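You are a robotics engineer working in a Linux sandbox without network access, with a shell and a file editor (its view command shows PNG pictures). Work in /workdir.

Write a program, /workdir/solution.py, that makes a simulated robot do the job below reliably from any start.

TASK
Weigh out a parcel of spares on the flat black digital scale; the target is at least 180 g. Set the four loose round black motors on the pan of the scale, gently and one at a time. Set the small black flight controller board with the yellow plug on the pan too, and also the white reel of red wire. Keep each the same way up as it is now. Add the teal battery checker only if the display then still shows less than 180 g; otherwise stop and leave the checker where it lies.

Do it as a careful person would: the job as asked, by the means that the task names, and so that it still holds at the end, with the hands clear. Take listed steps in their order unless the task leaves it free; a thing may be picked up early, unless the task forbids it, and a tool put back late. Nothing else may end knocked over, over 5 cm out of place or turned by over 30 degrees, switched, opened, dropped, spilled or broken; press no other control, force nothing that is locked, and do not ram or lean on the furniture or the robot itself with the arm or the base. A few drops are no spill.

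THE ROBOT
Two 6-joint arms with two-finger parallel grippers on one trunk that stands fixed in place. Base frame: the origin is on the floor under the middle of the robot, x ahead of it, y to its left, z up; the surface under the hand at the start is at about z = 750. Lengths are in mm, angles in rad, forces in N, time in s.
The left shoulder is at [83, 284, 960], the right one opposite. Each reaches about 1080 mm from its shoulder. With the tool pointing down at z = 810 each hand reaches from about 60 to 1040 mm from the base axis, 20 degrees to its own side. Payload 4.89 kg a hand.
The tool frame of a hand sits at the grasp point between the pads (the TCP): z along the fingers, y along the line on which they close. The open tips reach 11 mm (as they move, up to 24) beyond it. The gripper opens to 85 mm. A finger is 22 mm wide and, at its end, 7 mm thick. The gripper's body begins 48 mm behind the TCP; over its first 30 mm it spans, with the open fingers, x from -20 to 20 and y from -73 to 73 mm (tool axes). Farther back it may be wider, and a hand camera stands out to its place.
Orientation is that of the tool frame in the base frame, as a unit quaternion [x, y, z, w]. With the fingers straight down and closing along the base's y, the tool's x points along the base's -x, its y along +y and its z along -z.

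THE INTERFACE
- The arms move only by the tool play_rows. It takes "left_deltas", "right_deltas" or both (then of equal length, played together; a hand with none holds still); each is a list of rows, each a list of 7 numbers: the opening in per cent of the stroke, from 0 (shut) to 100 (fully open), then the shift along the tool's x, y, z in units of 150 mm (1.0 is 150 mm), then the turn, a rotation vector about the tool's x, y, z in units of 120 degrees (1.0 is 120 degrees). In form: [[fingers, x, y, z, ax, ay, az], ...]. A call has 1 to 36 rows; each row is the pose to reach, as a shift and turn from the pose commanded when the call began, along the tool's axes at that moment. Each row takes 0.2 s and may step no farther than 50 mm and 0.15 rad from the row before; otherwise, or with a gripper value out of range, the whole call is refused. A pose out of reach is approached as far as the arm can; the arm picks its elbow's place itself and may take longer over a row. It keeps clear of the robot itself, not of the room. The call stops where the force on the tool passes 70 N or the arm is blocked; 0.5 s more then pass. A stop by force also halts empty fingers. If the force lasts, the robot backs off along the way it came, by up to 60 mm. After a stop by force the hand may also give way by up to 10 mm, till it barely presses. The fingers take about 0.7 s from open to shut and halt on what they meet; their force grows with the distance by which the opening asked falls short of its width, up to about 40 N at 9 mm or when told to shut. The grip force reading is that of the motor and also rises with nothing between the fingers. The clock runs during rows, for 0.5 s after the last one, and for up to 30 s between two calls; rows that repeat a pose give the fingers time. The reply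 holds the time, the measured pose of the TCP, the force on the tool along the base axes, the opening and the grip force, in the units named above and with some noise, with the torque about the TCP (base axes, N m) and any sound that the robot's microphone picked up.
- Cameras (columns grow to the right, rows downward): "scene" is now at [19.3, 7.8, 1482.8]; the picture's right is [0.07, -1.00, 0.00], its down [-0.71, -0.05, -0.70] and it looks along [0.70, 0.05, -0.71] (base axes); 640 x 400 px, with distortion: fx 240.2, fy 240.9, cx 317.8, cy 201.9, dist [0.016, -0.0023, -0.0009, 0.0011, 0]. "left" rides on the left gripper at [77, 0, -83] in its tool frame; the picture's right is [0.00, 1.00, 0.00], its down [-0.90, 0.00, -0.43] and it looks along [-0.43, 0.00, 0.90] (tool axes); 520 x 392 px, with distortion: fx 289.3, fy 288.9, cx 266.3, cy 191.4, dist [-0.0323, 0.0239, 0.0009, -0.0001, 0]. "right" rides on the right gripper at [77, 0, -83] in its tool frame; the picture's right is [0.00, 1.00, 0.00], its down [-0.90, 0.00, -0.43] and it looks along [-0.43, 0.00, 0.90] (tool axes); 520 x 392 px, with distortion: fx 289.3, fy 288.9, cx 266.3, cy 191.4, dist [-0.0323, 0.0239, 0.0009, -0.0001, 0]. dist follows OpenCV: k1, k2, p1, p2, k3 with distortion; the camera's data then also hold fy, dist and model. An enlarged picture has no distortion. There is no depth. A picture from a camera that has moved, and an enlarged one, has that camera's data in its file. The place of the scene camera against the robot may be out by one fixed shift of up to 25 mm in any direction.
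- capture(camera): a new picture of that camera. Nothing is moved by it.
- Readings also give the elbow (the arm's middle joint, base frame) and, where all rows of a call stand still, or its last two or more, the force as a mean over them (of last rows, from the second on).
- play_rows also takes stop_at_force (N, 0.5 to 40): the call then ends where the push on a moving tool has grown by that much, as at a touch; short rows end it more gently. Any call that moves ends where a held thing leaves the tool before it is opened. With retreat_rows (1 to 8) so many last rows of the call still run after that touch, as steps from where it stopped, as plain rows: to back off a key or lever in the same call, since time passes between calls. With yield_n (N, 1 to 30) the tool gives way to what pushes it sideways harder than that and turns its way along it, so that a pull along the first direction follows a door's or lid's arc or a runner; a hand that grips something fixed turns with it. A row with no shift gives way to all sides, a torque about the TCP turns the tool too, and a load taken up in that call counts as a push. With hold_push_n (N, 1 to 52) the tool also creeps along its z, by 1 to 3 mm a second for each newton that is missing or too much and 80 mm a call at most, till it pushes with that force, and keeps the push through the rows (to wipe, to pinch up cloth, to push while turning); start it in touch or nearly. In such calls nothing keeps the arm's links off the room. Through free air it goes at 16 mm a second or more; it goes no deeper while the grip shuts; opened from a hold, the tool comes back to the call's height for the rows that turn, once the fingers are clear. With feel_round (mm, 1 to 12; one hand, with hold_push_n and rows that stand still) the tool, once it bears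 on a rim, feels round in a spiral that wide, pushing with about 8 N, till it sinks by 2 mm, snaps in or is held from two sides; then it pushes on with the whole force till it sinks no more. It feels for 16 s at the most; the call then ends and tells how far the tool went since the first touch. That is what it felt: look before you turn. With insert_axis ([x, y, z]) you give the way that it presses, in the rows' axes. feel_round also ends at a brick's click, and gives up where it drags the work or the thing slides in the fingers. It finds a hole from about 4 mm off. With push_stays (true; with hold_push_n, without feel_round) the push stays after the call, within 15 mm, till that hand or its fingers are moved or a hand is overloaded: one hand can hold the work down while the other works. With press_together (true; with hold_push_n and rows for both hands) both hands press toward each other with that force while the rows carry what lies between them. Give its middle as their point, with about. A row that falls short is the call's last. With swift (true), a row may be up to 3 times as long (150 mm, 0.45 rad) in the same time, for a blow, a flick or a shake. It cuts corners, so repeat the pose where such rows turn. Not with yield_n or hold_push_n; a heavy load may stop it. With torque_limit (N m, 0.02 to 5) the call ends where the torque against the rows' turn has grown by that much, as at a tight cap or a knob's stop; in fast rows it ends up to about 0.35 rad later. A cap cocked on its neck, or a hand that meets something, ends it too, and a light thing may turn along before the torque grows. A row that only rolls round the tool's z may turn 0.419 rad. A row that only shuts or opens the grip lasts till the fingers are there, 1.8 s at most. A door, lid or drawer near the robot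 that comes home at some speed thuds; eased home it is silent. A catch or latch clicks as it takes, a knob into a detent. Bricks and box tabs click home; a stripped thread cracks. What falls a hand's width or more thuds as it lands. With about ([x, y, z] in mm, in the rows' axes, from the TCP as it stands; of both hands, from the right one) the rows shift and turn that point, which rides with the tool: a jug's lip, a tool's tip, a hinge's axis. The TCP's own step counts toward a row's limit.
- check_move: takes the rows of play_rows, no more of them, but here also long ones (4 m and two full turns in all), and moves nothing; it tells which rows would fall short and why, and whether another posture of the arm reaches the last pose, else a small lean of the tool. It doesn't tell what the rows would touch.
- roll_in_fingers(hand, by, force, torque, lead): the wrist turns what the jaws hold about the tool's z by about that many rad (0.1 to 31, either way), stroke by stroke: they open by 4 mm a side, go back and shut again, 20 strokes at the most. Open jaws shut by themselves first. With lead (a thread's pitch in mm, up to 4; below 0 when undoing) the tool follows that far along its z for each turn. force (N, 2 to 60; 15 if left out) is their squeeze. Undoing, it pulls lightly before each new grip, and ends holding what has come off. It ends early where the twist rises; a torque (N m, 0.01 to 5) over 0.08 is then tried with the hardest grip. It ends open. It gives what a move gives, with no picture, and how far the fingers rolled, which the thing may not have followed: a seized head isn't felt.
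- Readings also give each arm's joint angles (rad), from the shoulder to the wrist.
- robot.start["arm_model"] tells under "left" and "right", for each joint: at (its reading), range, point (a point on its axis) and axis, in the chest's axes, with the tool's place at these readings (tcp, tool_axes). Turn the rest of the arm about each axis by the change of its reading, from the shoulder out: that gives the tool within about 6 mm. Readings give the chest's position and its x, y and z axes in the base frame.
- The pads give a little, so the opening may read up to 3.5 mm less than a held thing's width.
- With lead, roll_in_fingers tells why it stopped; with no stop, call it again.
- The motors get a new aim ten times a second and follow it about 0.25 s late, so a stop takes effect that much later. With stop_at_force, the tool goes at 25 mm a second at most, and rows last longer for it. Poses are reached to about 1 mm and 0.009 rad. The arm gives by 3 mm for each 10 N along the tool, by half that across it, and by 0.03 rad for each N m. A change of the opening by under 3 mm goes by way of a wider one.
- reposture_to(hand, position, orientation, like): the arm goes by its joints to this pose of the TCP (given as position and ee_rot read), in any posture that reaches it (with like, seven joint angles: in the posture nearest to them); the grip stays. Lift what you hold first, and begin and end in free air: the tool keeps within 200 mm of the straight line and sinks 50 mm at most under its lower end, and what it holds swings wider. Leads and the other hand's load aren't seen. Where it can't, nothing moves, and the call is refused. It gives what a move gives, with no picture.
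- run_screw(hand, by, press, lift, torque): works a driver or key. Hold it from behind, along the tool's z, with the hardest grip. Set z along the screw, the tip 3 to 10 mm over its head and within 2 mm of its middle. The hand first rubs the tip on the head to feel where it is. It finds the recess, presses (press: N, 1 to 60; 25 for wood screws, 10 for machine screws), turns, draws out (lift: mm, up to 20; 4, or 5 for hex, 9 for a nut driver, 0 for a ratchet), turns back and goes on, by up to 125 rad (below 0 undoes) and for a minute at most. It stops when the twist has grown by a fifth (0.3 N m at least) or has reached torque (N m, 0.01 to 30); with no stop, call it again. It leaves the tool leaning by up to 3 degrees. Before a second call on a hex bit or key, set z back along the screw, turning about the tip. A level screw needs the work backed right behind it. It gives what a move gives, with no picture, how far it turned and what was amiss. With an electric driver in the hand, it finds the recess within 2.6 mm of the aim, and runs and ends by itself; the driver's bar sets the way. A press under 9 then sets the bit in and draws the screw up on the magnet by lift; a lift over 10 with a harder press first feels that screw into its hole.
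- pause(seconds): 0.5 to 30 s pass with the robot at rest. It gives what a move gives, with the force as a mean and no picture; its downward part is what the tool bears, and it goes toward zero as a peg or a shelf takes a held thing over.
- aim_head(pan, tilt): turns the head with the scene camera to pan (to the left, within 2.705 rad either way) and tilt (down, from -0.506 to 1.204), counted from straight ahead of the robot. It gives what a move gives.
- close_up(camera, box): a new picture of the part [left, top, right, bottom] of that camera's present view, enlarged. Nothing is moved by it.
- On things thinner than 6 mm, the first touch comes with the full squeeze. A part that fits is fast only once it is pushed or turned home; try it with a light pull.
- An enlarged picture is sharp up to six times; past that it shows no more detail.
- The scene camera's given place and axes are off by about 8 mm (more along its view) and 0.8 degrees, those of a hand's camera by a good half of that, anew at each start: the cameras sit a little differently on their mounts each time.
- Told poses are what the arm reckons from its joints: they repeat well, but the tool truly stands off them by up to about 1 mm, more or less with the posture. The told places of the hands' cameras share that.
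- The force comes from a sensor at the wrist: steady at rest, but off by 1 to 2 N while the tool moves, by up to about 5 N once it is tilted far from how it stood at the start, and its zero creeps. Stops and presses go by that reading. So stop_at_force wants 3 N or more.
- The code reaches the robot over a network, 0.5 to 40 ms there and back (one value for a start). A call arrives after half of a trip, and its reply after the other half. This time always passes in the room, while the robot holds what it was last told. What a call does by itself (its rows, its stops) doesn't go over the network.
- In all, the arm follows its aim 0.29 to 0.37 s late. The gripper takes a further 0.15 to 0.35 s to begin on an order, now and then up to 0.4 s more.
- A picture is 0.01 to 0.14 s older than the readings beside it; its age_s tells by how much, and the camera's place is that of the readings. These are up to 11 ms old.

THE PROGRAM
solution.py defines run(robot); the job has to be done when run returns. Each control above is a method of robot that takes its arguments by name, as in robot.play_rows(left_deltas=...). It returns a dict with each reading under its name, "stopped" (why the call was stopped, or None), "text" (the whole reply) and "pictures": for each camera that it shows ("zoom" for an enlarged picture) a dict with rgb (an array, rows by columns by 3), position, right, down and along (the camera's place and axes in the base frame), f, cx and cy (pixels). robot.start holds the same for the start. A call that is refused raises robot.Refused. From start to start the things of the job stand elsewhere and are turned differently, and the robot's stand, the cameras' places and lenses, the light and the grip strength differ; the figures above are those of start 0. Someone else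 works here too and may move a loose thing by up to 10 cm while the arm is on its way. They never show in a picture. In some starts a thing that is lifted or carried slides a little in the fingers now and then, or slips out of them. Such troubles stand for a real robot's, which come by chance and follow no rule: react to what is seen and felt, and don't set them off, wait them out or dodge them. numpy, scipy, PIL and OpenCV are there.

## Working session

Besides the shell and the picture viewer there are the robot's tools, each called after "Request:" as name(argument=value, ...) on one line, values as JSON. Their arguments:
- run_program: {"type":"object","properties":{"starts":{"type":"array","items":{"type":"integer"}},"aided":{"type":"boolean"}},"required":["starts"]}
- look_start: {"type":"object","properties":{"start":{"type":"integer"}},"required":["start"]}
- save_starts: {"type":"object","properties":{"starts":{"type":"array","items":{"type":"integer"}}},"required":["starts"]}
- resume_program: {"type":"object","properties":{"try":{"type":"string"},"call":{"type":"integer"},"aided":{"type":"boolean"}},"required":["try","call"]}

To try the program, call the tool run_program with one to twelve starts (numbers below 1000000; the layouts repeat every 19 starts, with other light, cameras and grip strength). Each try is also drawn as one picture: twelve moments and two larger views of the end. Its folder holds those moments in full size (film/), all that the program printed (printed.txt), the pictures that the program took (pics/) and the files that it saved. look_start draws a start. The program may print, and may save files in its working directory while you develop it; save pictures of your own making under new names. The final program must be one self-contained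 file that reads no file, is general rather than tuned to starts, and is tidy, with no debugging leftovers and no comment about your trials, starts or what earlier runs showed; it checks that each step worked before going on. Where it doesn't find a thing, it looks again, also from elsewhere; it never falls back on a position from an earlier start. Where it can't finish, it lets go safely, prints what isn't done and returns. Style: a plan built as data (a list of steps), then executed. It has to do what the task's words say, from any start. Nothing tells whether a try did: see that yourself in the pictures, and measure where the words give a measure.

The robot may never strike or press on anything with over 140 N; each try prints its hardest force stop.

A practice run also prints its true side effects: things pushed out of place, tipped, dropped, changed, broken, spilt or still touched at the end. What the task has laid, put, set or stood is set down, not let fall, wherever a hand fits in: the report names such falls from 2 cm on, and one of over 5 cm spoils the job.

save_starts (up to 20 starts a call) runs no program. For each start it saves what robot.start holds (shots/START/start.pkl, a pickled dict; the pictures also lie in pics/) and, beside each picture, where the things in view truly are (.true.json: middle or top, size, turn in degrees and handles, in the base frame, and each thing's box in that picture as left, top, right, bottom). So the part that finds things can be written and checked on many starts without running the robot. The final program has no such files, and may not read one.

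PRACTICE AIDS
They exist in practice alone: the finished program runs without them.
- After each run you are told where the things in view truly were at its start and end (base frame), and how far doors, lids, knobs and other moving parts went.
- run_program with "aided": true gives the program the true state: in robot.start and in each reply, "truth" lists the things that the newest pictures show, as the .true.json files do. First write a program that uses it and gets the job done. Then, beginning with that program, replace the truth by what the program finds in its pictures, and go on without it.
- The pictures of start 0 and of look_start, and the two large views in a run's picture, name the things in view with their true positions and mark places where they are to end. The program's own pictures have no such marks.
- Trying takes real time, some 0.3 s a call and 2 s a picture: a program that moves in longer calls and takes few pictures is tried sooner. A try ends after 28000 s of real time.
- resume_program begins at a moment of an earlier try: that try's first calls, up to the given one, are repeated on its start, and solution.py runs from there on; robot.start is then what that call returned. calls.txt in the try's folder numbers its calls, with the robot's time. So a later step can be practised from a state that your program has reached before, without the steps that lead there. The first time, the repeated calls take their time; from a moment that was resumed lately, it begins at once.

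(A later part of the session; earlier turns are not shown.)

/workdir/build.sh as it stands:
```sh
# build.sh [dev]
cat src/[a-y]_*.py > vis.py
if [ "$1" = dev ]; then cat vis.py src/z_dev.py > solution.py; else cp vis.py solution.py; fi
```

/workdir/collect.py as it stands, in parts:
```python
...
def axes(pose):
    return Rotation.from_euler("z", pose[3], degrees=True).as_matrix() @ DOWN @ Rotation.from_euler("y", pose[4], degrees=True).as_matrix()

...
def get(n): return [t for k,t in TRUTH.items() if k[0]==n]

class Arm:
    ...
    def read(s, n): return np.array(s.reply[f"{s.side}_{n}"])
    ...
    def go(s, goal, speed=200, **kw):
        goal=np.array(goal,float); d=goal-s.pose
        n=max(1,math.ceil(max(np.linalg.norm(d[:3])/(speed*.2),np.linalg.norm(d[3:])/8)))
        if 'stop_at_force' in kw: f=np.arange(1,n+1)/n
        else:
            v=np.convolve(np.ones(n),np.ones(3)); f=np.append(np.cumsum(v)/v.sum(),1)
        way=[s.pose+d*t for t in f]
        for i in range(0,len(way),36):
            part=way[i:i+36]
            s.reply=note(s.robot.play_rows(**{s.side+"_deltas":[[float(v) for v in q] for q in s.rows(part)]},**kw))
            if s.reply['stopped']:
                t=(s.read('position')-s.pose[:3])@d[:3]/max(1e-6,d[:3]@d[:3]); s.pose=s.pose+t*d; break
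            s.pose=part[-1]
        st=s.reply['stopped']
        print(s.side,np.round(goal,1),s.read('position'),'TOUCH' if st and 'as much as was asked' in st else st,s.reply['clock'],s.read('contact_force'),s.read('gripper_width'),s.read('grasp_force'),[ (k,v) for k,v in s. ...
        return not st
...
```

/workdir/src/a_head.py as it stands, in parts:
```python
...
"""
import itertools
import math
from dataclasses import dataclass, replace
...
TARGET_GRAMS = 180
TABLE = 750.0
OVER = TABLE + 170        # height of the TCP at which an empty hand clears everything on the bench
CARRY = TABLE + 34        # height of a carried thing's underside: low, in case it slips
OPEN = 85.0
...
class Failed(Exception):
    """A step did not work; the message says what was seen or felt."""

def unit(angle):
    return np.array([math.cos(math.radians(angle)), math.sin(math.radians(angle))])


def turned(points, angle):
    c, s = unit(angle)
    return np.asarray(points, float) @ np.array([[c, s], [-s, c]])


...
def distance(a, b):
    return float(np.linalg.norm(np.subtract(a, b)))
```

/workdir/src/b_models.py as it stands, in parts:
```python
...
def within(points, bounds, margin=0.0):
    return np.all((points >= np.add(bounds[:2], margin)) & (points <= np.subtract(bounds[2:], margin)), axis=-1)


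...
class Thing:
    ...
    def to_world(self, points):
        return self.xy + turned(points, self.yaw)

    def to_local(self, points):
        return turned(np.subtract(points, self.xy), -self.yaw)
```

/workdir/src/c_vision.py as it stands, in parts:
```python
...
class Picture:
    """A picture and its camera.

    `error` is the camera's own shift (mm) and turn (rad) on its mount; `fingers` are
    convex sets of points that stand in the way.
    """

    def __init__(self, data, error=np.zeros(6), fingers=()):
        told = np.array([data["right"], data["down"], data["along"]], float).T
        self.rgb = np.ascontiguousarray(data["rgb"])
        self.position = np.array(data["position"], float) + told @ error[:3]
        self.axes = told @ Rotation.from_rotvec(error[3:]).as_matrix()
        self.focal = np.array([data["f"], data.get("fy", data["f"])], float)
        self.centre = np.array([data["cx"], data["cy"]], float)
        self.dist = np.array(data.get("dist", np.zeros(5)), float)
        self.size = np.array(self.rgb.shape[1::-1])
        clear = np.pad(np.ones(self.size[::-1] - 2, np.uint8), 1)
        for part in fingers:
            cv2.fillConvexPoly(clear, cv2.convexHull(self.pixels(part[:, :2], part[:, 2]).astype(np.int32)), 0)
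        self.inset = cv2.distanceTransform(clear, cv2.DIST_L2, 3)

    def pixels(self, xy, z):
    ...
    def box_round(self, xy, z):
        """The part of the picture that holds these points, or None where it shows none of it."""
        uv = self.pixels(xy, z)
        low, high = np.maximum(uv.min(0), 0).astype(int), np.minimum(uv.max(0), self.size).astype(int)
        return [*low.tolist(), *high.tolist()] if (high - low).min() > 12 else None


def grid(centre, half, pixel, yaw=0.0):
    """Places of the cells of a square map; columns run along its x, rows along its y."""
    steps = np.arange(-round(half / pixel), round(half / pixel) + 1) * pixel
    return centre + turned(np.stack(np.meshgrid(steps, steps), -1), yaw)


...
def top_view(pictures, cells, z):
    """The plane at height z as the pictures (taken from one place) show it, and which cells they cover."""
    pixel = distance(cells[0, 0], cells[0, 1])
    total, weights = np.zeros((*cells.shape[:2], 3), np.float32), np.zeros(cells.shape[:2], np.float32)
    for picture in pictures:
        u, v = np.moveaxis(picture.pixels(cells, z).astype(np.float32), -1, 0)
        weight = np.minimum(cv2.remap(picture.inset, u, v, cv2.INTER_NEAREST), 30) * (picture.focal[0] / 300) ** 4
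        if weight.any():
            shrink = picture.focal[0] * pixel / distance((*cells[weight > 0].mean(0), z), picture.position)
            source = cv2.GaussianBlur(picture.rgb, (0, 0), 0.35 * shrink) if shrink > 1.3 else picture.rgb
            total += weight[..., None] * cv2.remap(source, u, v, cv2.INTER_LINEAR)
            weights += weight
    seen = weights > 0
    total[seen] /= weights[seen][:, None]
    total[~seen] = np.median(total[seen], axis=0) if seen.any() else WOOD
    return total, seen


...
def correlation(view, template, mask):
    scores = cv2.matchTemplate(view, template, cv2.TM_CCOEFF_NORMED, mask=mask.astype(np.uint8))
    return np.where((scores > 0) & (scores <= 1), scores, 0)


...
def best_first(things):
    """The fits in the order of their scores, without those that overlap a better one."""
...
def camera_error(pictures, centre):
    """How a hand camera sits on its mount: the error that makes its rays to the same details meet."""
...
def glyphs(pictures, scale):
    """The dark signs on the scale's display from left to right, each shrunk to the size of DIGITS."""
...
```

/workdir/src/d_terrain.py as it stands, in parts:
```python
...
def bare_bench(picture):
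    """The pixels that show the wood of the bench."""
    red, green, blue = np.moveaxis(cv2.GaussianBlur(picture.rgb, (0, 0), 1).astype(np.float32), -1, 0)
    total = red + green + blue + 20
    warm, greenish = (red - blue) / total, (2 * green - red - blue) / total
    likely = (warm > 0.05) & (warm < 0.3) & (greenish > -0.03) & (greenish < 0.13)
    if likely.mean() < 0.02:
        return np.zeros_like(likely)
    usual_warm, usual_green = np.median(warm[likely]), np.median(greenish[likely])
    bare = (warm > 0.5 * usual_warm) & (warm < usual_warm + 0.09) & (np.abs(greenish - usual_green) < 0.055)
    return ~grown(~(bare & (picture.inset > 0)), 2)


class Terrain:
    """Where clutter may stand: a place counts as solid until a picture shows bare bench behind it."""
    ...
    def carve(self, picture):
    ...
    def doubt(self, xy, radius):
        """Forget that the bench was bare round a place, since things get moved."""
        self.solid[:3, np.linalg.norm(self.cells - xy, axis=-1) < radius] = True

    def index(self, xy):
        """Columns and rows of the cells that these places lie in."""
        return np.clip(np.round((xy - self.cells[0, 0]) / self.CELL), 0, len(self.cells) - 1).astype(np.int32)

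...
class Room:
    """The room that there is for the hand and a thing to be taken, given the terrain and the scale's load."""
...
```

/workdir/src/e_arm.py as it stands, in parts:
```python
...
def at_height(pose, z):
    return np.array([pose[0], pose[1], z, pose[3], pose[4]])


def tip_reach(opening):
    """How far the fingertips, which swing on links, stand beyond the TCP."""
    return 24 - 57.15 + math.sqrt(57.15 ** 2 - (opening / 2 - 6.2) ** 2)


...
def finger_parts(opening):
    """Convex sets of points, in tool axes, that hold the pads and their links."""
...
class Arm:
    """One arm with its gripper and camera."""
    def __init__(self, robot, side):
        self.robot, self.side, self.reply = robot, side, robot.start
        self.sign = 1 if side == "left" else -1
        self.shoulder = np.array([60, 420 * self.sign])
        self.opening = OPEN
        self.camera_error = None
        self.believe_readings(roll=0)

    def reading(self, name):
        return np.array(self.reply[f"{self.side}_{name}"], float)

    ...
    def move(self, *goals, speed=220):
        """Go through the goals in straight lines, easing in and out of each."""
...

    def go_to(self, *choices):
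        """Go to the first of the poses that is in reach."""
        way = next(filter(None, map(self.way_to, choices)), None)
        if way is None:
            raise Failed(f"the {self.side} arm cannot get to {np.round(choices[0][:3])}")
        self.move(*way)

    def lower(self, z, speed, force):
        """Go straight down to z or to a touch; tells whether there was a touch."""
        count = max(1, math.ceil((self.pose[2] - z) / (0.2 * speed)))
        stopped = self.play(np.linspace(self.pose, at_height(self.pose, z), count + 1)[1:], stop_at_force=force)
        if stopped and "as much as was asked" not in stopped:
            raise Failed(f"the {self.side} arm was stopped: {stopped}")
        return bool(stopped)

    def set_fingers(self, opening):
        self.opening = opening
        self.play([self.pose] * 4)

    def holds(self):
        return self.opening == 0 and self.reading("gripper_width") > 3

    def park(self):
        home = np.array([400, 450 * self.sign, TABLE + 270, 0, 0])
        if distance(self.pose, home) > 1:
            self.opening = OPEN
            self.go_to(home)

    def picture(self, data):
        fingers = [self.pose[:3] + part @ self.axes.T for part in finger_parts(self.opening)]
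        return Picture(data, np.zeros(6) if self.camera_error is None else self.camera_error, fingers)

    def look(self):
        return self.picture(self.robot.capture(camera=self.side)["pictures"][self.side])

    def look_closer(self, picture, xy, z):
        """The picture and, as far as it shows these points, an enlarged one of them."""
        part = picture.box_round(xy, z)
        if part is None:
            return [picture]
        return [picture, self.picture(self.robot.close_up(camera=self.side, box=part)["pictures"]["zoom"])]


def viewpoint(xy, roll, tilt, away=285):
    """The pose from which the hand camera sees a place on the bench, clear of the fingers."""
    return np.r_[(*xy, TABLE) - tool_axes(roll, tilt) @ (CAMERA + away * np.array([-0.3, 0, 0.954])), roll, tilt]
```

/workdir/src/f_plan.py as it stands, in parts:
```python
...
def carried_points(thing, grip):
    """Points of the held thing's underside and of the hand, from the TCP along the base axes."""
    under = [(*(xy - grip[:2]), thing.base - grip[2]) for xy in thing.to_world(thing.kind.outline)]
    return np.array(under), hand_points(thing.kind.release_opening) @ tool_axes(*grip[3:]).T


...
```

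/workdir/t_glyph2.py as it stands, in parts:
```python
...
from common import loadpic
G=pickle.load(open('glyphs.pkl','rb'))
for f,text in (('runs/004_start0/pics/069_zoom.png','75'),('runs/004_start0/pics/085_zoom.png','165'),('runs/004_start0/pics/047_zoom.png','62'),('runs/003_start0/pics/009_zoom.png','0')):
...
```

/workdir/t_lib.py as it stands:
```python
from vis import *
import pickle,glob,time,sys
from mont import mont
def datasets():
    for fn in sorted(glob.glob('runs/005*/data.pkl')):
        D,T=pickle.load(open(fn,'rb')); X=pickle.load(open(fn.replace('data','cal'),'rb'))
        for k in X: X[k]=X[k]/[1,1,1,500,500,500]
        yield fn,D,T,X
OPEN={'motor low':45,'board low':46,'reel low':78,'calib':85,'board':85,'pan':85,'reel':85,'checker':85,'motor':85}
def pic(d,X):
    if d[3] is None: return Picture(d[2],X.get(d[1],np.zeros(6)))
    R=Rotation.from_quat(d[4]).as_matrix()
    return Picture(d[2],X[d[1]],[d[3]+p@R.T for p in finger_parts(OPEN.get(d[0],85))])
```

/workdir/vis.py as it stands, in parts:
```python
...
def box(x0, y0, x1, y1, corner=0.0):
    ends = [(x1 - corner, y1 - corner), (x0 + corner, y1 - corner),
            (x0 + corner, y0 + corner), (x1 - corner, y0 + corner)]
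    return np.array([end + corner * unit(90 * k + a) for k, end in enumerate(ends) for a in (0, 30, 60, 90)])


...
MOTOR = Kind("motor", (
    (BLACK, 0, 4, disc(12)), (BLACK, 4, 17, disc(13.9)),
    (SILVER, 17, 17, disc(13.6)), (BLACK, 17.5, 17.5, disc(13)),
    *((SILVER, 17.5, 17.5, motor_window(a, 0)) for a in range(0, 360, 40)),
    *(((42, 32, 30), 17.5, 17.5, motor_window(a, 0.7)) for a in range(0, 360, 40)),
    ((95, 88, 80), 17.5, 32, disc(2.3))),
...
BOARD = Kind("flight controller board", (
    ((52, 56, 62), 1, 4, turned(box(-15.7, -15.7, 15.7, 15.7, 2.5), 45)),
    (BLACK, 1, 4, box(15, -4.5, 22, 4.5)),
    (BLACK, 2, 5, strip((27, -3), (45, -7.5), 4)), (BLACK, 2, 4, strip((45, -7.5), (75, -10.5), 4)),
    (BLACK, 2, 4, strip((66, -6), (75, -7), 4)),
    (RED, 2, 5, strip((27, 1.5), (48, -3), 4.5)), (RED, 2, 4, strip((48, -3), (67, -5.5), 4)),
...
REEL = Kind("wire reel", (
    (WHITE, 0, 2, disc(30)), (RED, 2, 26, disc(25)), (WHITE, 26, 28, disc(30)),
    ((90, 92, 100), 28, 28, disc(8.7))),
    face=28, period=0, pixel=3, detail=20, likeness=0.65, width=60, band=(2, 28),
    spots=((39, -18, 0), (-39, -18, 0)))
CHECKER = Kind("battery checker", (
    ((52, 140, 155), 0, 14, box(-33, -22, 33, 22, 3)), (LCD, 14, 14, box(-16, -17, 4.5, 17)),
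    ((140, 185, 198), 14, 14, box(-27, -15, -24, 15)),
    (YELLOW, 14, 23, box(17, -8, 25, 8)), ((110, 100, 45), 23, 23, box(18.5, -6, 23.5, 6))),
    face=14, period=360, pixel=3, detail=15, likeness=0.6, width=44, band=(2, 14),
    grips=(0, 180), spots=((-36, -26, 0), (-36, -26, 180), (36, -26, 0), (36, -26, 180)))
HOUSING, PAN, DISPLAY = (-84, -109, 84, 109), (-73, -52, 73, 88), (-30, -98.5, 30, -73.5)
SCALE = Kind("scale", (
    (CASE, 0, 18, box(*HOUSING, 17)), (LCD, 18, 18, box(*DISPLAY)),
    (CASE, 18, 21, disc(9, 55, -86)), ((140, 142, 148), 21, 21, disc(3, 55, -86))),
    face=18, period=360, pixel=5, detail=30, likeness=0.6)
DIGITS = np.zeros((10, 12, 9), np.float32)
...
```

```bash
cd /workdir && cat > src/g_job.py <<'E'


# ---------------------------------------------------------------- the job

class Job:
    """What is known of the bench, and the steps that can be taken on it."""

    def __init__(self, robot):
        self.robot = robot
        self.arms = {side: Arm(robot, side) for side in ("left", "right")}
        self.arm = self.arms["left"]
        self.terrain = Terrain()
        self.overview = []       # the head camera's pictures
        self.hints = {}          # for each kind, places where they show one
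        self.last_place = None   # where the thing that is being fetched was last seen or held
        self.scale = None
        self.load, self.grams = [], None
        self.weighed = False     # whether load and grams are up to date

    # -------- looking

    def survey(self):
        """Picture the whole bench with the head camera, the arms out of its way."""
        for arm in self.arms.values():
            arm.park()
        self.robot.aim_head(pan=0, tilt=0.98)
        whole = Picture(self.robot.capture(camera="scene")["pictures"]["scene"])
        parts = [whole.box_round(box(x, y, x + 330, y + 500), TABLE + 15) for x in (130, 450, 770) for y in (-580, -80)]
        zooms = [self.robot.close_up(camera="scene", box=part)["pictures"]["zoom"] for part in parts if part]
        self.overview, self.hints = [whole, *map(Picture, zooms)], {}

    def hints_for(self, kind):
        if kind not in self.hints:
            fits = best_first(fit for block in grid((620, -80), 320, 320).reshape(-1, 2)
                              for fit in search(self.overview, kind, block, 165))
            fits = [fit for fit in fits if fit.score > 0.8 * kind.likeness]
            if self.scale:
                fits = [fit for fit in fits if not within(self.scale.to_local(fit.xy), HOUSING, 25)]
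                fits.sort(key=lambda fit: distance(fit.xy, self.scale.xy) if fit.score > kind.likeness else np.inf)
            self.hints[kind] = [fit.xy for fit in fits]
        return self.hints[kind]

    def places_to_look(self, kind):
        """Where it was last, where the head camera saw or now sees one, then all over the bench."""
        if self.last_place is not None:
            yield self.last_place
            self.survey()
        for _ in range(2):
            hints = self.hints_for(kind)
            while hints:
                yield hints.pop(0)
            self.survey()
        for row, y in enumerate(range(280, -500, -185)):
            yield from (np.array([x, y]) for x in range(250, 1000, 180)[::(-1) ** row])

    def use(self, side):
        """Change to this arm; its camera is calibrated once the scale is known."""
        if side != self.arm.side:
            self.arm.park()
            self.arm = self.arms[side]
        if self.scale and self.arm.camera_error is None:
            self.calibrate()
        return self.arm

    def sides_for(self, xy):
        return ("left", "right") if xy[1] > -140 else ("right", "left")

    def calibrate(self):
        arm, centre, shots = self.arm, self.scale.xy * (1, 0.5), []
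        for roll, tilt in ((-80, 0), (0, -20), (80, 0), (0, 15)):
            arm.go_to(*(viewpoint(centre, roll * part, tilt, 290 - 2.5 * tilt) for part in (1, 0.6)))
            shots.append(arm.look())
        arm.camera_error = camera_error(shots, centre)
        for shot in shots:
            self.terrain.carve(shot.corrected(arm.camera_error))

    def look_for(self, kind, xy):
        """The thing of this kind on the bench that is nearest to a place, as a hand camera sees it, or None."""
        arm = self.use(self.sides_for(xy)[0])
        views = (viewpoint(xy, roll, tilt) for tilt in (0, -20, 15, -35) for roll in (0, 40, -40))
        way = next(filter(None, map(arm.way_to, views)), None)
        if way is None:
            return None
        arm.travel(way)
        pictures = [arm.look()]
        if kind is MOTOR:
            pictures = arm.look_closer(pictures[0], xy + box(-130, -130, 130, 130), TABLE)
        found = [thing for thing in search(pictures, kind, xy, 150, tries=6) if thing.score > kind.likeness
                 and not (self.scale and within(self.scale.to_local(thing.xy), HOUSING))]
        if self.scale:
            self.terrain.doubt(xy, 100)
            self.terrain.carve(pictures[0])
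        return min(found, key=lambda thing: distance(thing.xy, xy), default=None)

    def find(self, kind):
        for thing in self.load:
            if thing.kind is kind and not self.on_pan(thing):
                return thing
        for place in self.places_to_look(kind):
            thing = self.look_for(kind, place)
            if thing and distance(thing.xy, place) > 50:
                thing = self.look_for(kind, thing.xy)
            if thing:
                return thing
        raise Lost(f"no {kind.name} is to be seen")

    def weigh(self):
        """Look at the scale: where it is, what stands on it and what it shows."""
        arm, count, grams = self.use(self.arm.side), len(self.load), self.grams
        for roll, tilt in ((0, 0), (35, 5), (-35, -10)):
            arm.go_to(viewpoint(self.scale.xy, roll, tilt, 275), viewpoint(self.scale.xy, 0, -20))
            picture = arm.look()
            self.terrain.carve(picture)
            scale = refine([picture], self.scale)
            if scale.score < SCALE.likeness:
                self.scale = None
                self.scale = self.find(SCALE)
                continue
            self.scale = scale
            pictures = arm.look_closer(picture, scale.to_world(box(*HOUSING) * 1.1), scale.top)
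            self.load = [thing for kind in (MOTOR, BOARD, REEL, CHECKER)
                         for thing in search(pictures, kind, scale.xy, 110, scale.top, 8 if kind is MOTOR else 3)
                         if thing.score > kind.likeness and within(scale.to_local(thing.xy), HOUSING)]
            window = scale.to_world(box(*np.add(DISPLAY, (-10, -10, 10, 10))))
            shown = read_display(arm.look_closer(picture, window, scale.top), scale)
            if shown is not None:
                self.grams, self.weighed = shown, True
                if grams is None or np.sign(shown - grams) == np.sign(len(self.load) - count):
                    break
        if not self.weighed:
            raise Failed("the display cannot be read")

    def on_pan(self, thing):
        return within(self.scale.to_local(thing.to_world(thing.kind.outline)), PAN, -6).all()

    def count(self, kind):
        return sum(thing.kind is kind and self.on_pan(thing) for thing in self.load)

    # -------- handling

    def take(self, thing, plan):
        """Come down over the thing, check that it is still there, and shut the fingers on it."""
        arm, kind = self.arm, thing.kind
        arm.travel(plan.approach, kind.approach_opening)
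        picture = arm.look()
        self.terrain.carve(picture)
        seen = refine([picture], thing)
        if seen.score < 0.8 * kind.likeness:
            raise Failed(f"the {kind.name} is no longer under the hand")
        grip = plan.grip + np.r_[seen.xy - thing.xy, 0, 0, 0]
        arm.move(at_height(grip, arm.pose[2]))
        flat = kind.height < 10
        if arm.lower(grip[2] + 5 * flat, speed=25, force=5):
            raise Failed(f"the fingers met something above the {kind.name}")
        if flat:
            rise = kind.band[0] + tip_reach(kind.width) - tip_reach(arm.opening)
            if arm.lower(grip[2] - rise - 3, speed=4, force=3) and arm.pose[2] > grip[2]:
                raise Failed(f"the fingers came down on the {kind.name}")
            arm.move(at_height(grip, max(arm.pose[2] + rise, grip[2] - 1.5)))
        arm.set_fingers(0)
        width = arm.reading("gripper_width")
        if abs(width - kind.width) > 4.5:
            arm.set_fingers(kind.approach_opening)
            raise Failed(f"the fingers shut to {width:.0f} mm, which is not the {kind.name}")

    def set_down(self, z):
        """Lower the held thing slowly until it is borne, which is expected at z; tells whether it was."""
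        arm = self.arm
        if arm.pose[2] > z + 20:
            arm.move(at_height(arm.pose, z + 16), speed=80)
        touch = np.inf
        while arm.lower(z - 6, speed=4, force=3):
            if arm.pose[2] < z + 2.5 or arm.pose[2] > touch - 1.5:
                return True
            touch = arm.pose[2]
        return False

    def let_go(self):
        arm = self.arm
        arm.set_fingers(min(arm.reading("gripper_width") + 9, OPEN))
        arm.move(at_height(arm.pose, arm.pose[2] + 40), speed=80)

    def transfer(self, kind):
        """Take one thing of this kind to the pan; one that cannot be set down there is put back."""
        thing = self.find(kind)
        self.last_place = thing.xy
        room = Room(self.terrain, self.scale, self.load, thing)
        plans = (plan_transfer(self.use(side), room, self.scale, thing) for side in self.sides_for(thing.xy))
        plan = next(filter(None, plans), None)
        if plan is None:
            raise Failed(f"neither arm has a way to take the {kind.name} to the pan")
        self.weighed = thing.base == TABLE
        self.take(thing, plan)
        self.weighed = False
        arm, passed = self.arm, [self.arm.pose]
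        try:
            for pose in (at_height(arm.pose, plan.route[0][2]), *plan.route[1:]):
                arm.move(pose, speed=140)
                if not arm.holds():
                    raise Failed(f"the {kind.name} has slipped out")
                passed.append(pose)
            if not self.set_down(plan.rest[2]):
                raise Failed("the pan was not felt")
        except Failed:
            if arm.holds():
                arm.move(*passed[:0:-1], speed=140)
                self.set_down(passed[0][2])
                self.let_go()
            self.last_place = arm.pose[:2]
            raise
        self.let_go()

    def withdraw(self):
        """Set down whatever is still held and take the hands clear."""
        if self.arm.holds():
            self.arm.lower(TABLE + 10, speed=10, force=3)
            self.let_go()
        for arm in self.arms.values():
            arm.park()

    # -------- steps

    def find_scale(self):
        self.survey()
        self.scale = self.find(SCALE)
        self.weigh()

    def put_on(self, kind, count=1):
        """See to it that `count` things of this kind stand on the pan."""
        if not self.weighed:
            self.weigh()
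        if self.count(kind) < count:
            before = self.grams
            self.transfer(kind)
            self.weigh()
            if self.count(kind) < count or self.grams < before:
                raise Failed(f"the {kind.name} is not seen on the pan, and the display shows {self.grams} g")
        self.last_place = None

    def top_up(self):
        if not self.weighed:
            self.weigh()
        if self.grams < TARGET_GRAMS:
            self.put_on(CHECKER)

    def confirm(self):
        """Read the scale once more, and make up for anything that has left the pan."""
        self.weighed = False
        for kind, count in ((MOTOR, 4), (BOARD, 1), (REEL, 1)):
            self.put_on(kind, count)
        if self.grams < TARGET_GRAMS:
            raise Failed(f"the display shows only {self.grams} g")


@dataclass(frozen=True)
class Step:
    aim: str
    action: object
    arguments: tuple = ()


PLAN = [
    Step("find and read the scale", Job.find_scale),
    *(Step(f"set motor {count} of 4 on the pan", Job.put_on, (MOTOR, count)) for count in range(1, 5)),
    Step("set the flight controller board on the pan", Job.put_on, (BOARD,)),
    Step("set the reel of red wire on the pan", Job.put_on, (REEL,)),
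    Step(f"add the battery checker only if the display shows less than {TARGET_GRAMS} g", Job.top_up),
    Step("check the parcel", Job.confirm),
]


def carry_out(step, job):
    """Try a step until it has worked; tells whether it has."""
    for _ in range(ATTEMPTS):
        try:
            step.action(job, *step.arguments)
        except Failed as failure:
            print(f"Trouble ({step.aim}): {failure}.")
            if isinstance(failure, Lost) or job.arm.holds():
                break
        else:
            print(f"Done: {step.aim}; {job.grams} g.")
            return True
    return False


def run(robot):
    job, left = Job(robot), list(PLAN)
    while left and carry_out(left[0], job):
        left.pop(0)
    try:
        job.withdraw()
    except Failed as failure:
        print(f"Not done: take the hands clear ({failure}).")
    for step in left:
        print(f"Not done: {step.aim}.")
E
python3 - <<'E'
s=open('/workdir/src/a_head.py').read()
s=s.replace('''TABLE = 750.0
''','''ATTEMPTS = 8
TABLE = 750.0
''').replace('''def unit(''','''class Lost(Failed):
    """A thing was found nowhere on the bench."""


def unit(''').replace("import itertools\n","import copy\nimport itertools\n")
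open('/workdir/src/a_head.py','w').write(s)
s=open('/workdir/src/c_vision.py').read()
s=s.replace('''    """A picture and its camera.

    `error` is the camera's own shift (mm) and turn (rad) on its mount; `fingers` are
    convex sets of points that stand in the way.
    """

    def __init__(self, data, error=np.zeros(6), fingers=()):
        told = np.array([data["right"], data["down"], data["along"]], float).T
        self.rgb = np.ascontiguousarray(data["rgb"])
        self.position = np.array(data["position"], float) + told @ error[:3]
        self.axes = told @ Rotation.from_rotvec(error[3:]).as_matrix()
''','''    """A picture and its camera."""

    def __init__(self, data):
        self.rgb = np.ascontiguousarray(data["rgb"])
        self.position = np.array(data["position"], float)
        self.axes = np.array([data["right"], data["down"], data["along"]], float).T
''').replace('''        clear = np.pad(np.ones(self.size[::-1] - 2, np.uint8), 1)
        for part in fingers:
            cv2.fillConvexPoly(clear, cv2.convexHull(self.pixels(part[:, :2], part[:, 2]).astype(np.int32)), 0)
        self.inset = cv2.distanceTransform(clear, cv2.DIST_L2, 3)
''','''        self.clear = np.pad(np.ones(self.size[::-1] - 2, np.uint8), 1)

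    def correct(self, error):
        """Allow for the camera's own shift (mm) and turn (rad) on its mount."""
        self.position = self.position + self.axes @ error[:3]
        self.axes = self.axes @ Rotation.from_rotvec(error[3:]).as_matrix()

    def blank(self, points):
        """Leave out what a convex thing with these corners hides."""
        cv2.fillConvexPoly(self.clear, cv2.convexHull(self.pixels(points[:, :2], points[:, 2]).astype(np.int32)), 0)
''').replace('''        weight = np.minimum(cv2.remap(picture.inset, u, v, cv2.INTER_NEAREST), 30)''','''        inset = cv2.distanceTransform(picture.clear, cv2.DIST_L2, 3)
        weight = np.minimum(cv2.remap(inset, u, v, cv2.INTER_NEAREST), 30)''')
open('/workdir/src/c_vision.py','w').write(s)
s=open('/workdir/src/a_head.py').read().replace("import copy\n",""); open('/workdir/src/a_head.py','w').write(s)
s=open('/workdir/src/d_terrain.py').read().replace("picture.inset > 0","picture.clear > 0"); open('/workdir/src/d_terrain.py','w').write(s)
s=open('/workdir/src/g_job.py').read().replace("            self.terrain.carve(shot.corrected(arm.camera_error))\n","            shot.correct(arm.camera_error)\n            self.terrain.carve(shot)\n"); open('/workdir/src/g_job.py','w').write(s)
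s=open('/workdir/src/e_arm.py').read()
s=s.replace('''        fingers = [self.pose[:3] + part @ self.axes.T for part in finger_parts(self.opening)]
        return Picture(data, np.zeros(6) if self.camera_error is None else self.camera_error, fingers)
''','''        picture = Picture(data)
        if self.camera_error is not None:
            picture.correct(self.camera_error)
        for part in finger_parts(self.opening):
            picture.blank(self.pose[:3] + part @ self.axes.T)
        return picture
''').replace('''    def go_to(self, *choices):''','''    def travel(self, way, opening=OPEN):
        """Follow a way with an empty hand; the opening changes only once the hand has risen."""
        if way[0][2] > self.pose[2] + 1:
            self.move(way[0])
        self.opening = opening
        self.move(*way[1:])

    def go_to(self, *choices):''').replace("        self.move(*way)\n","        self.travel(way)\n").replace('''            self.opening = OPEN
            self.go_to(home)''','''            self.go_to(home)''')
open('/workdir/src/e_arm.py','w').write(s)
s=open('/workdir/t_lib.py').read()
s=s[:s.index('OPEN={')]+'''OPENS={'motor low':45,'board low':46,'reel low':78}
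def pic(d,X):
    p=Picture(d[2]); p.correct(X.get(d[1],np.zeros(6)))
    if d[3] is not None:
        R=Rotation.from_quat(d[4]).as_matrix()
        for q in finger_parts(OPENS.get(d[0],85)): p.blank(d[3]+q@R.T)
    return p
'''
open('/workdir/t_lib.py','w').write(s)
E
cat > src/z_dev.py <<'E'


# ---- development logging
import time as _time, pickle as _pickle
_LOG = open("log.txt", "w")
_N = [0]
def _log(*a): print(*a, file=_LOG, flush=True)
def _fmt(t): return "%s(%.1f,%.1f,y%.0f,s%.2f)" % (t.kind.name[:5], *t.xy, t.yaw, t.score)
_play = Arm.play
def play(self, poses, **o):
    r = _play(self, poses, **o)
    txt = self.reply.get("text", "")
    _log("  play", self.side[0], "t%.0f" % self.reply["clock"], np.round(poses[-1], 1).tolist(), self.reading("position").tolist(), "w", self.reading("gripper_width"), "F", self.reading("contact_force").tolist(), (r or "")[:110] if not (r and "as much" in r) else "TOUCH", [l for l in txt.split("\n") if "sound" in l.lower() or "microph" in l.lower()] or "")
    return r
Arm.play = play
_search = search
def search(pictures, kind, centre, half, base=TABLE, tries=4):
    t = _time.process_time(); r = _search(pictures, kind, centre, half, base, tries)
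    if half != 165: _log(" search", "base", base, "%.1fs" % (_time.process_time() - t), *map(_fmt, r[:6]))
    return r
_bf = Job.hints_for
def hints_for(self, kind):
    new = kind not in self.hints; r = _bf(self, kind)
    if new: _log(" hints", kind.name, np.round(r).tolist())
    return r
Job.hints_for = hints_for
_take = Job.take
def take(self, thing, plan):
    global refine
    keep = refine
    def noisy(p, g):
        r = keep(p, g); _log(" low", _fmt(g), _fmt(r)); return r
    refine = noisy
    try: return _take(self, thing, plan)
    finally: refine = keep
Job.take = take
_weigh = Job.weigh
def weigh(self):
    _weigh(self); _log("WEIGH", self.grams, _fmt(self.scale), [(t.kind.name[:5], np.round(self.scale.to_local(t.xy)).tolist(), round(t.score, 2)) for t in self.load])
Job.weigh = weigh
_rd = read_display
def read_display(pictures, scale):
    g = glyphs(pictures, scale); r = _rd(pictures, scale)
    _log(" display", r, [np.round(np.sort([correlation(s, d, np.ones(d.shape)).item() for d in DIGITS])[-2:], 2).tolist() for s in g])
    _pickle.dump((r, g), open("glyphs.pkl", "ab"))
    return r
_reaches = Arm.reaches
_CH = [0]
def reaches(self, goals):
    _CH[0] += 1; return _reaches(self, goals)
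Arm.reaches = reaches
_pt = plan_transfer
def plan_transfer(arm, room, scale, thing):
    t, c = _time.process_time(), _CH[0]
    p = _pt(arm, room, scale, thing)
    _log("PLAN", arm.side, _fmt(thing), "%.1fs" % (_time.process_time() - t), _CH[0] - c, "checks", p and (np.round(p.grip).tolist(), np.round(p.route[1]).tolist(), np.round(p.rest).tolist(), "lift", round(p.route[0][2] - p.grip[2])))
    h = (room.gaps == 0).sum(0) * room.STEP
    im = cv2.applyColorMap(np.clip(h * 3.2, 0, 255).astype(np.uint8), cv2.COLORMAP_JET); im[h == 0] = 255; im[room.brink & (h == 0)] = 190
    im = cv2.resize(im, None, fx=2, fy=2, interpolation=cv2.INTER_NEAREST)
    if p:
        under, hand = carried_points(thing, p.grip)
        way = [p.grip, p.route[1], p.rest]
        for a, b in zip(way, way[1:]):
            for q in np.linspace(a, b, 5):
                cv2.polylines(im, [room.index(q[:2] + turned(under[:, :2], q[3] - p.grip[3])) * 2], True, (0, 0, 0), 1)
        for q in (p.grip, p.rest):
            for k in (0, 1): cv2.fillConvexPoly(im, cv2.convexHull(room.index(q[:2] + turned(hand[12 * k:12 * k + 6, :2], q[3] - p.grip[3])) * 2), (255, 0, 255))
    _N[0] += 1; cv2.imwrite("plan%02d.png" % _N[0], im[120:920, 180:1000].transpose(1, 0, 2)[::-1, ::-1])
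    return p
_print = print
def print(*a, **k):
    if "file" not in k: _print(*a, file=_LOG, flush=True)
    if "file" in k or not str(a[0]).startswith("Done") or "check the" in str(a[0]): _print(*a, **k)
E
sh build.sh dev && python3 -c "import solution" && rm -f log.txt && cat > t_ocr.py <<'E'
from t_lib import *
for fn,D,T,X in datasets():
    pan=np.array(T['digital scale pan',0]['top'][:2])
    print([read_display([pic(d,X)],Thing(SCALE,pan+[0,-18])) for d in D if d[0]=='display'],[read_display([pic(d,X)],Thing(SCALE,pan+[0,-18])) for d in D if d[0]=='pan'])
E
python3 t_ocr.py
```

```text
[93, 124, 137, 227] [93, None, 137, 227]
[93, 124, 137, 137] [93, 124, 137, 137]
[93, 124, 137, 137] [93, None, 137, 137]
[62, 93] [62, 93, None]
```

Request:
run_program(starts=[13])

```text
start 13: the program ran to its end; ended at 436 s after 259 calls; force stops 0; side effects: none; picture: runs/007_start13/film.png
truly, at the start (base frame, mm): wire reel middle [257.0, -271.0, 764.0], turned 101.0 degrees; digital scale pan top [540.0, 215.0, 768.0], turned 0.0 degrees; flight controller board middle [937.0, 172.0, 754.0], turned 166.0 degrees; spare motor middle [423.0, 116.0, 752.0], turned -97.0 degrees; blue prop nut middle [651.0, 448.0, 789.0], turned -90.0 degrees; yellow propeller middle [647.0, 460.0, 784.0], turned -90.0 degrees; front battery strap middle [746.0, 432.0, 796.0], turned to 0.0 degrees (shut -20.0, open 20.0); rear right motor middle [651.0, 448.0, 772.0], turned to -0.0 degrees (shut 0.0, open 360.0); drone's battery socket middle [688.0, 538.0, 791.0], turned 61.0 degrees; rear battery strap middle [749.0, 470.0, 786.0], turned to 0.0 degrees (shut -20.0, open 20.0); black drone power wire middle [711.0, 520.0, 781.0]; red drone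 power wire middle [708.0, 520.0, 778.0]; green prop nut middle [715.0, 331.0, 789.0], turned -90.0 degrees; pink propeller middle [699.0, 330.0, 784.0], turned -90.0 degrees; racing drone middle [751.0, 451.0, 782.0], turned 28.0 degrees; front right motor middle [715.0, 331.0, 772.0], turned to -0.0 degrees (shut 0.0, open 360.0)
truly, at the end (base frame, mm): wire reel middle [580.0, 177.0, 782.0], turned 67.0 degrees; digital scale pan top [540.0, 215.0, 768.0], turned 0.0 degrees; flight controller board middle [508.0, 223.0, 772.0], turned 143.0 degrees; spare motor middle [595.0, 270.0, 770.0], turned -97.0 degrees; spare motor middle [558.0, 269.0, 770.0], turned 43.0 degrees; spare motor middle [487.0, 271.0, 770.0], turned 14.0 degrees; spare motor middle [523.0, 270.0, 770.0], turned 16.0 degrees; flux brush middle [525.0, -426.0, 758.0], turned 88.0 degrees; spare motor's bell middle [487.0, 271.0, 780.0], turned to -0.2 degrees (shut 0.0, open 360.0); spare motor's bell middle [523.0, 270.0, 780.0], turned to -0.3 degrees (shut 0.0, open 360.0); speed controller board middle [600.0, -460.0, 753.0], turned -82.0 degrees; spare motor's bell middle [558.0, 269.0, 780.0], turned to 0.1 degrees (shut 0.0, open 360.0); blue prop nut middle [651.0, 448.0, 789.0], turned -90.0 degrees; yellow propeller middle [647.0, 460.0, 784.0], turned -90.0 degrees; soldering iron cord middle [610.0, -536.0, 757.0]; battery pack middle [558.0, -272.0, 766.0], turned 3.0 degrees
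truly, parts that move: front battery strap turns from -20 (shut) to 20 (open) degrees: 0 at the start, 0 to 0 on the way, 0 at the end; rear right motor turns from 0 (shut) to 360 (open) degrees: -0 at the start, -0 to -0 on the way, -0 at the end; rear battery strap turns from -20 (shut) to 20 (open) degrees: 0 at the start, 0 to 0 on the way, 0 at the end; front right motor turns from 0 (shut) to 360 (open) degrees: -0 at the start, -0 to -0 on the way, -0 at the end; pitch stick turns from -25 (shut) to 25 (open) degrees: 0 at the start, 0 to 0 on the way, 0 at the end; pitch stick gimbal turns from -22 (shut) to 22 (open) degrees: -0 at the start, -0 to -0 on the way, -0 at the end; throttle stick turns from -25 (shut) to 25 (open) degrees: -25 at the start, -25 to -25 on the way, -25 at the end; throttle stick gimbal turns from -22 (shut) to 22 (open) degrees: -0 at the start, -0 to -0 on the way, -0 at the end
solution.py:501: RuntimeWarning: overflow encountered in multiply
  self.gaps = terrain.CELL * np.array([cv2.distanceTransform(np.uint8(heights <= level), cv2.DIST_L2, 5)
Trouble (set motor 2 of 4 on the pan): the left arm was stopped: stopped in row 7 (left hand): the held thing left the tool; the commanded pose is now the measured one.
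Trouble (set the reel of red wire on the pan): the right arm was stopped: stopped in row 7 (right hand): the held thing left the tool; the commanded pose is now the measured one.
Done: check the parcel; 227 g.
```

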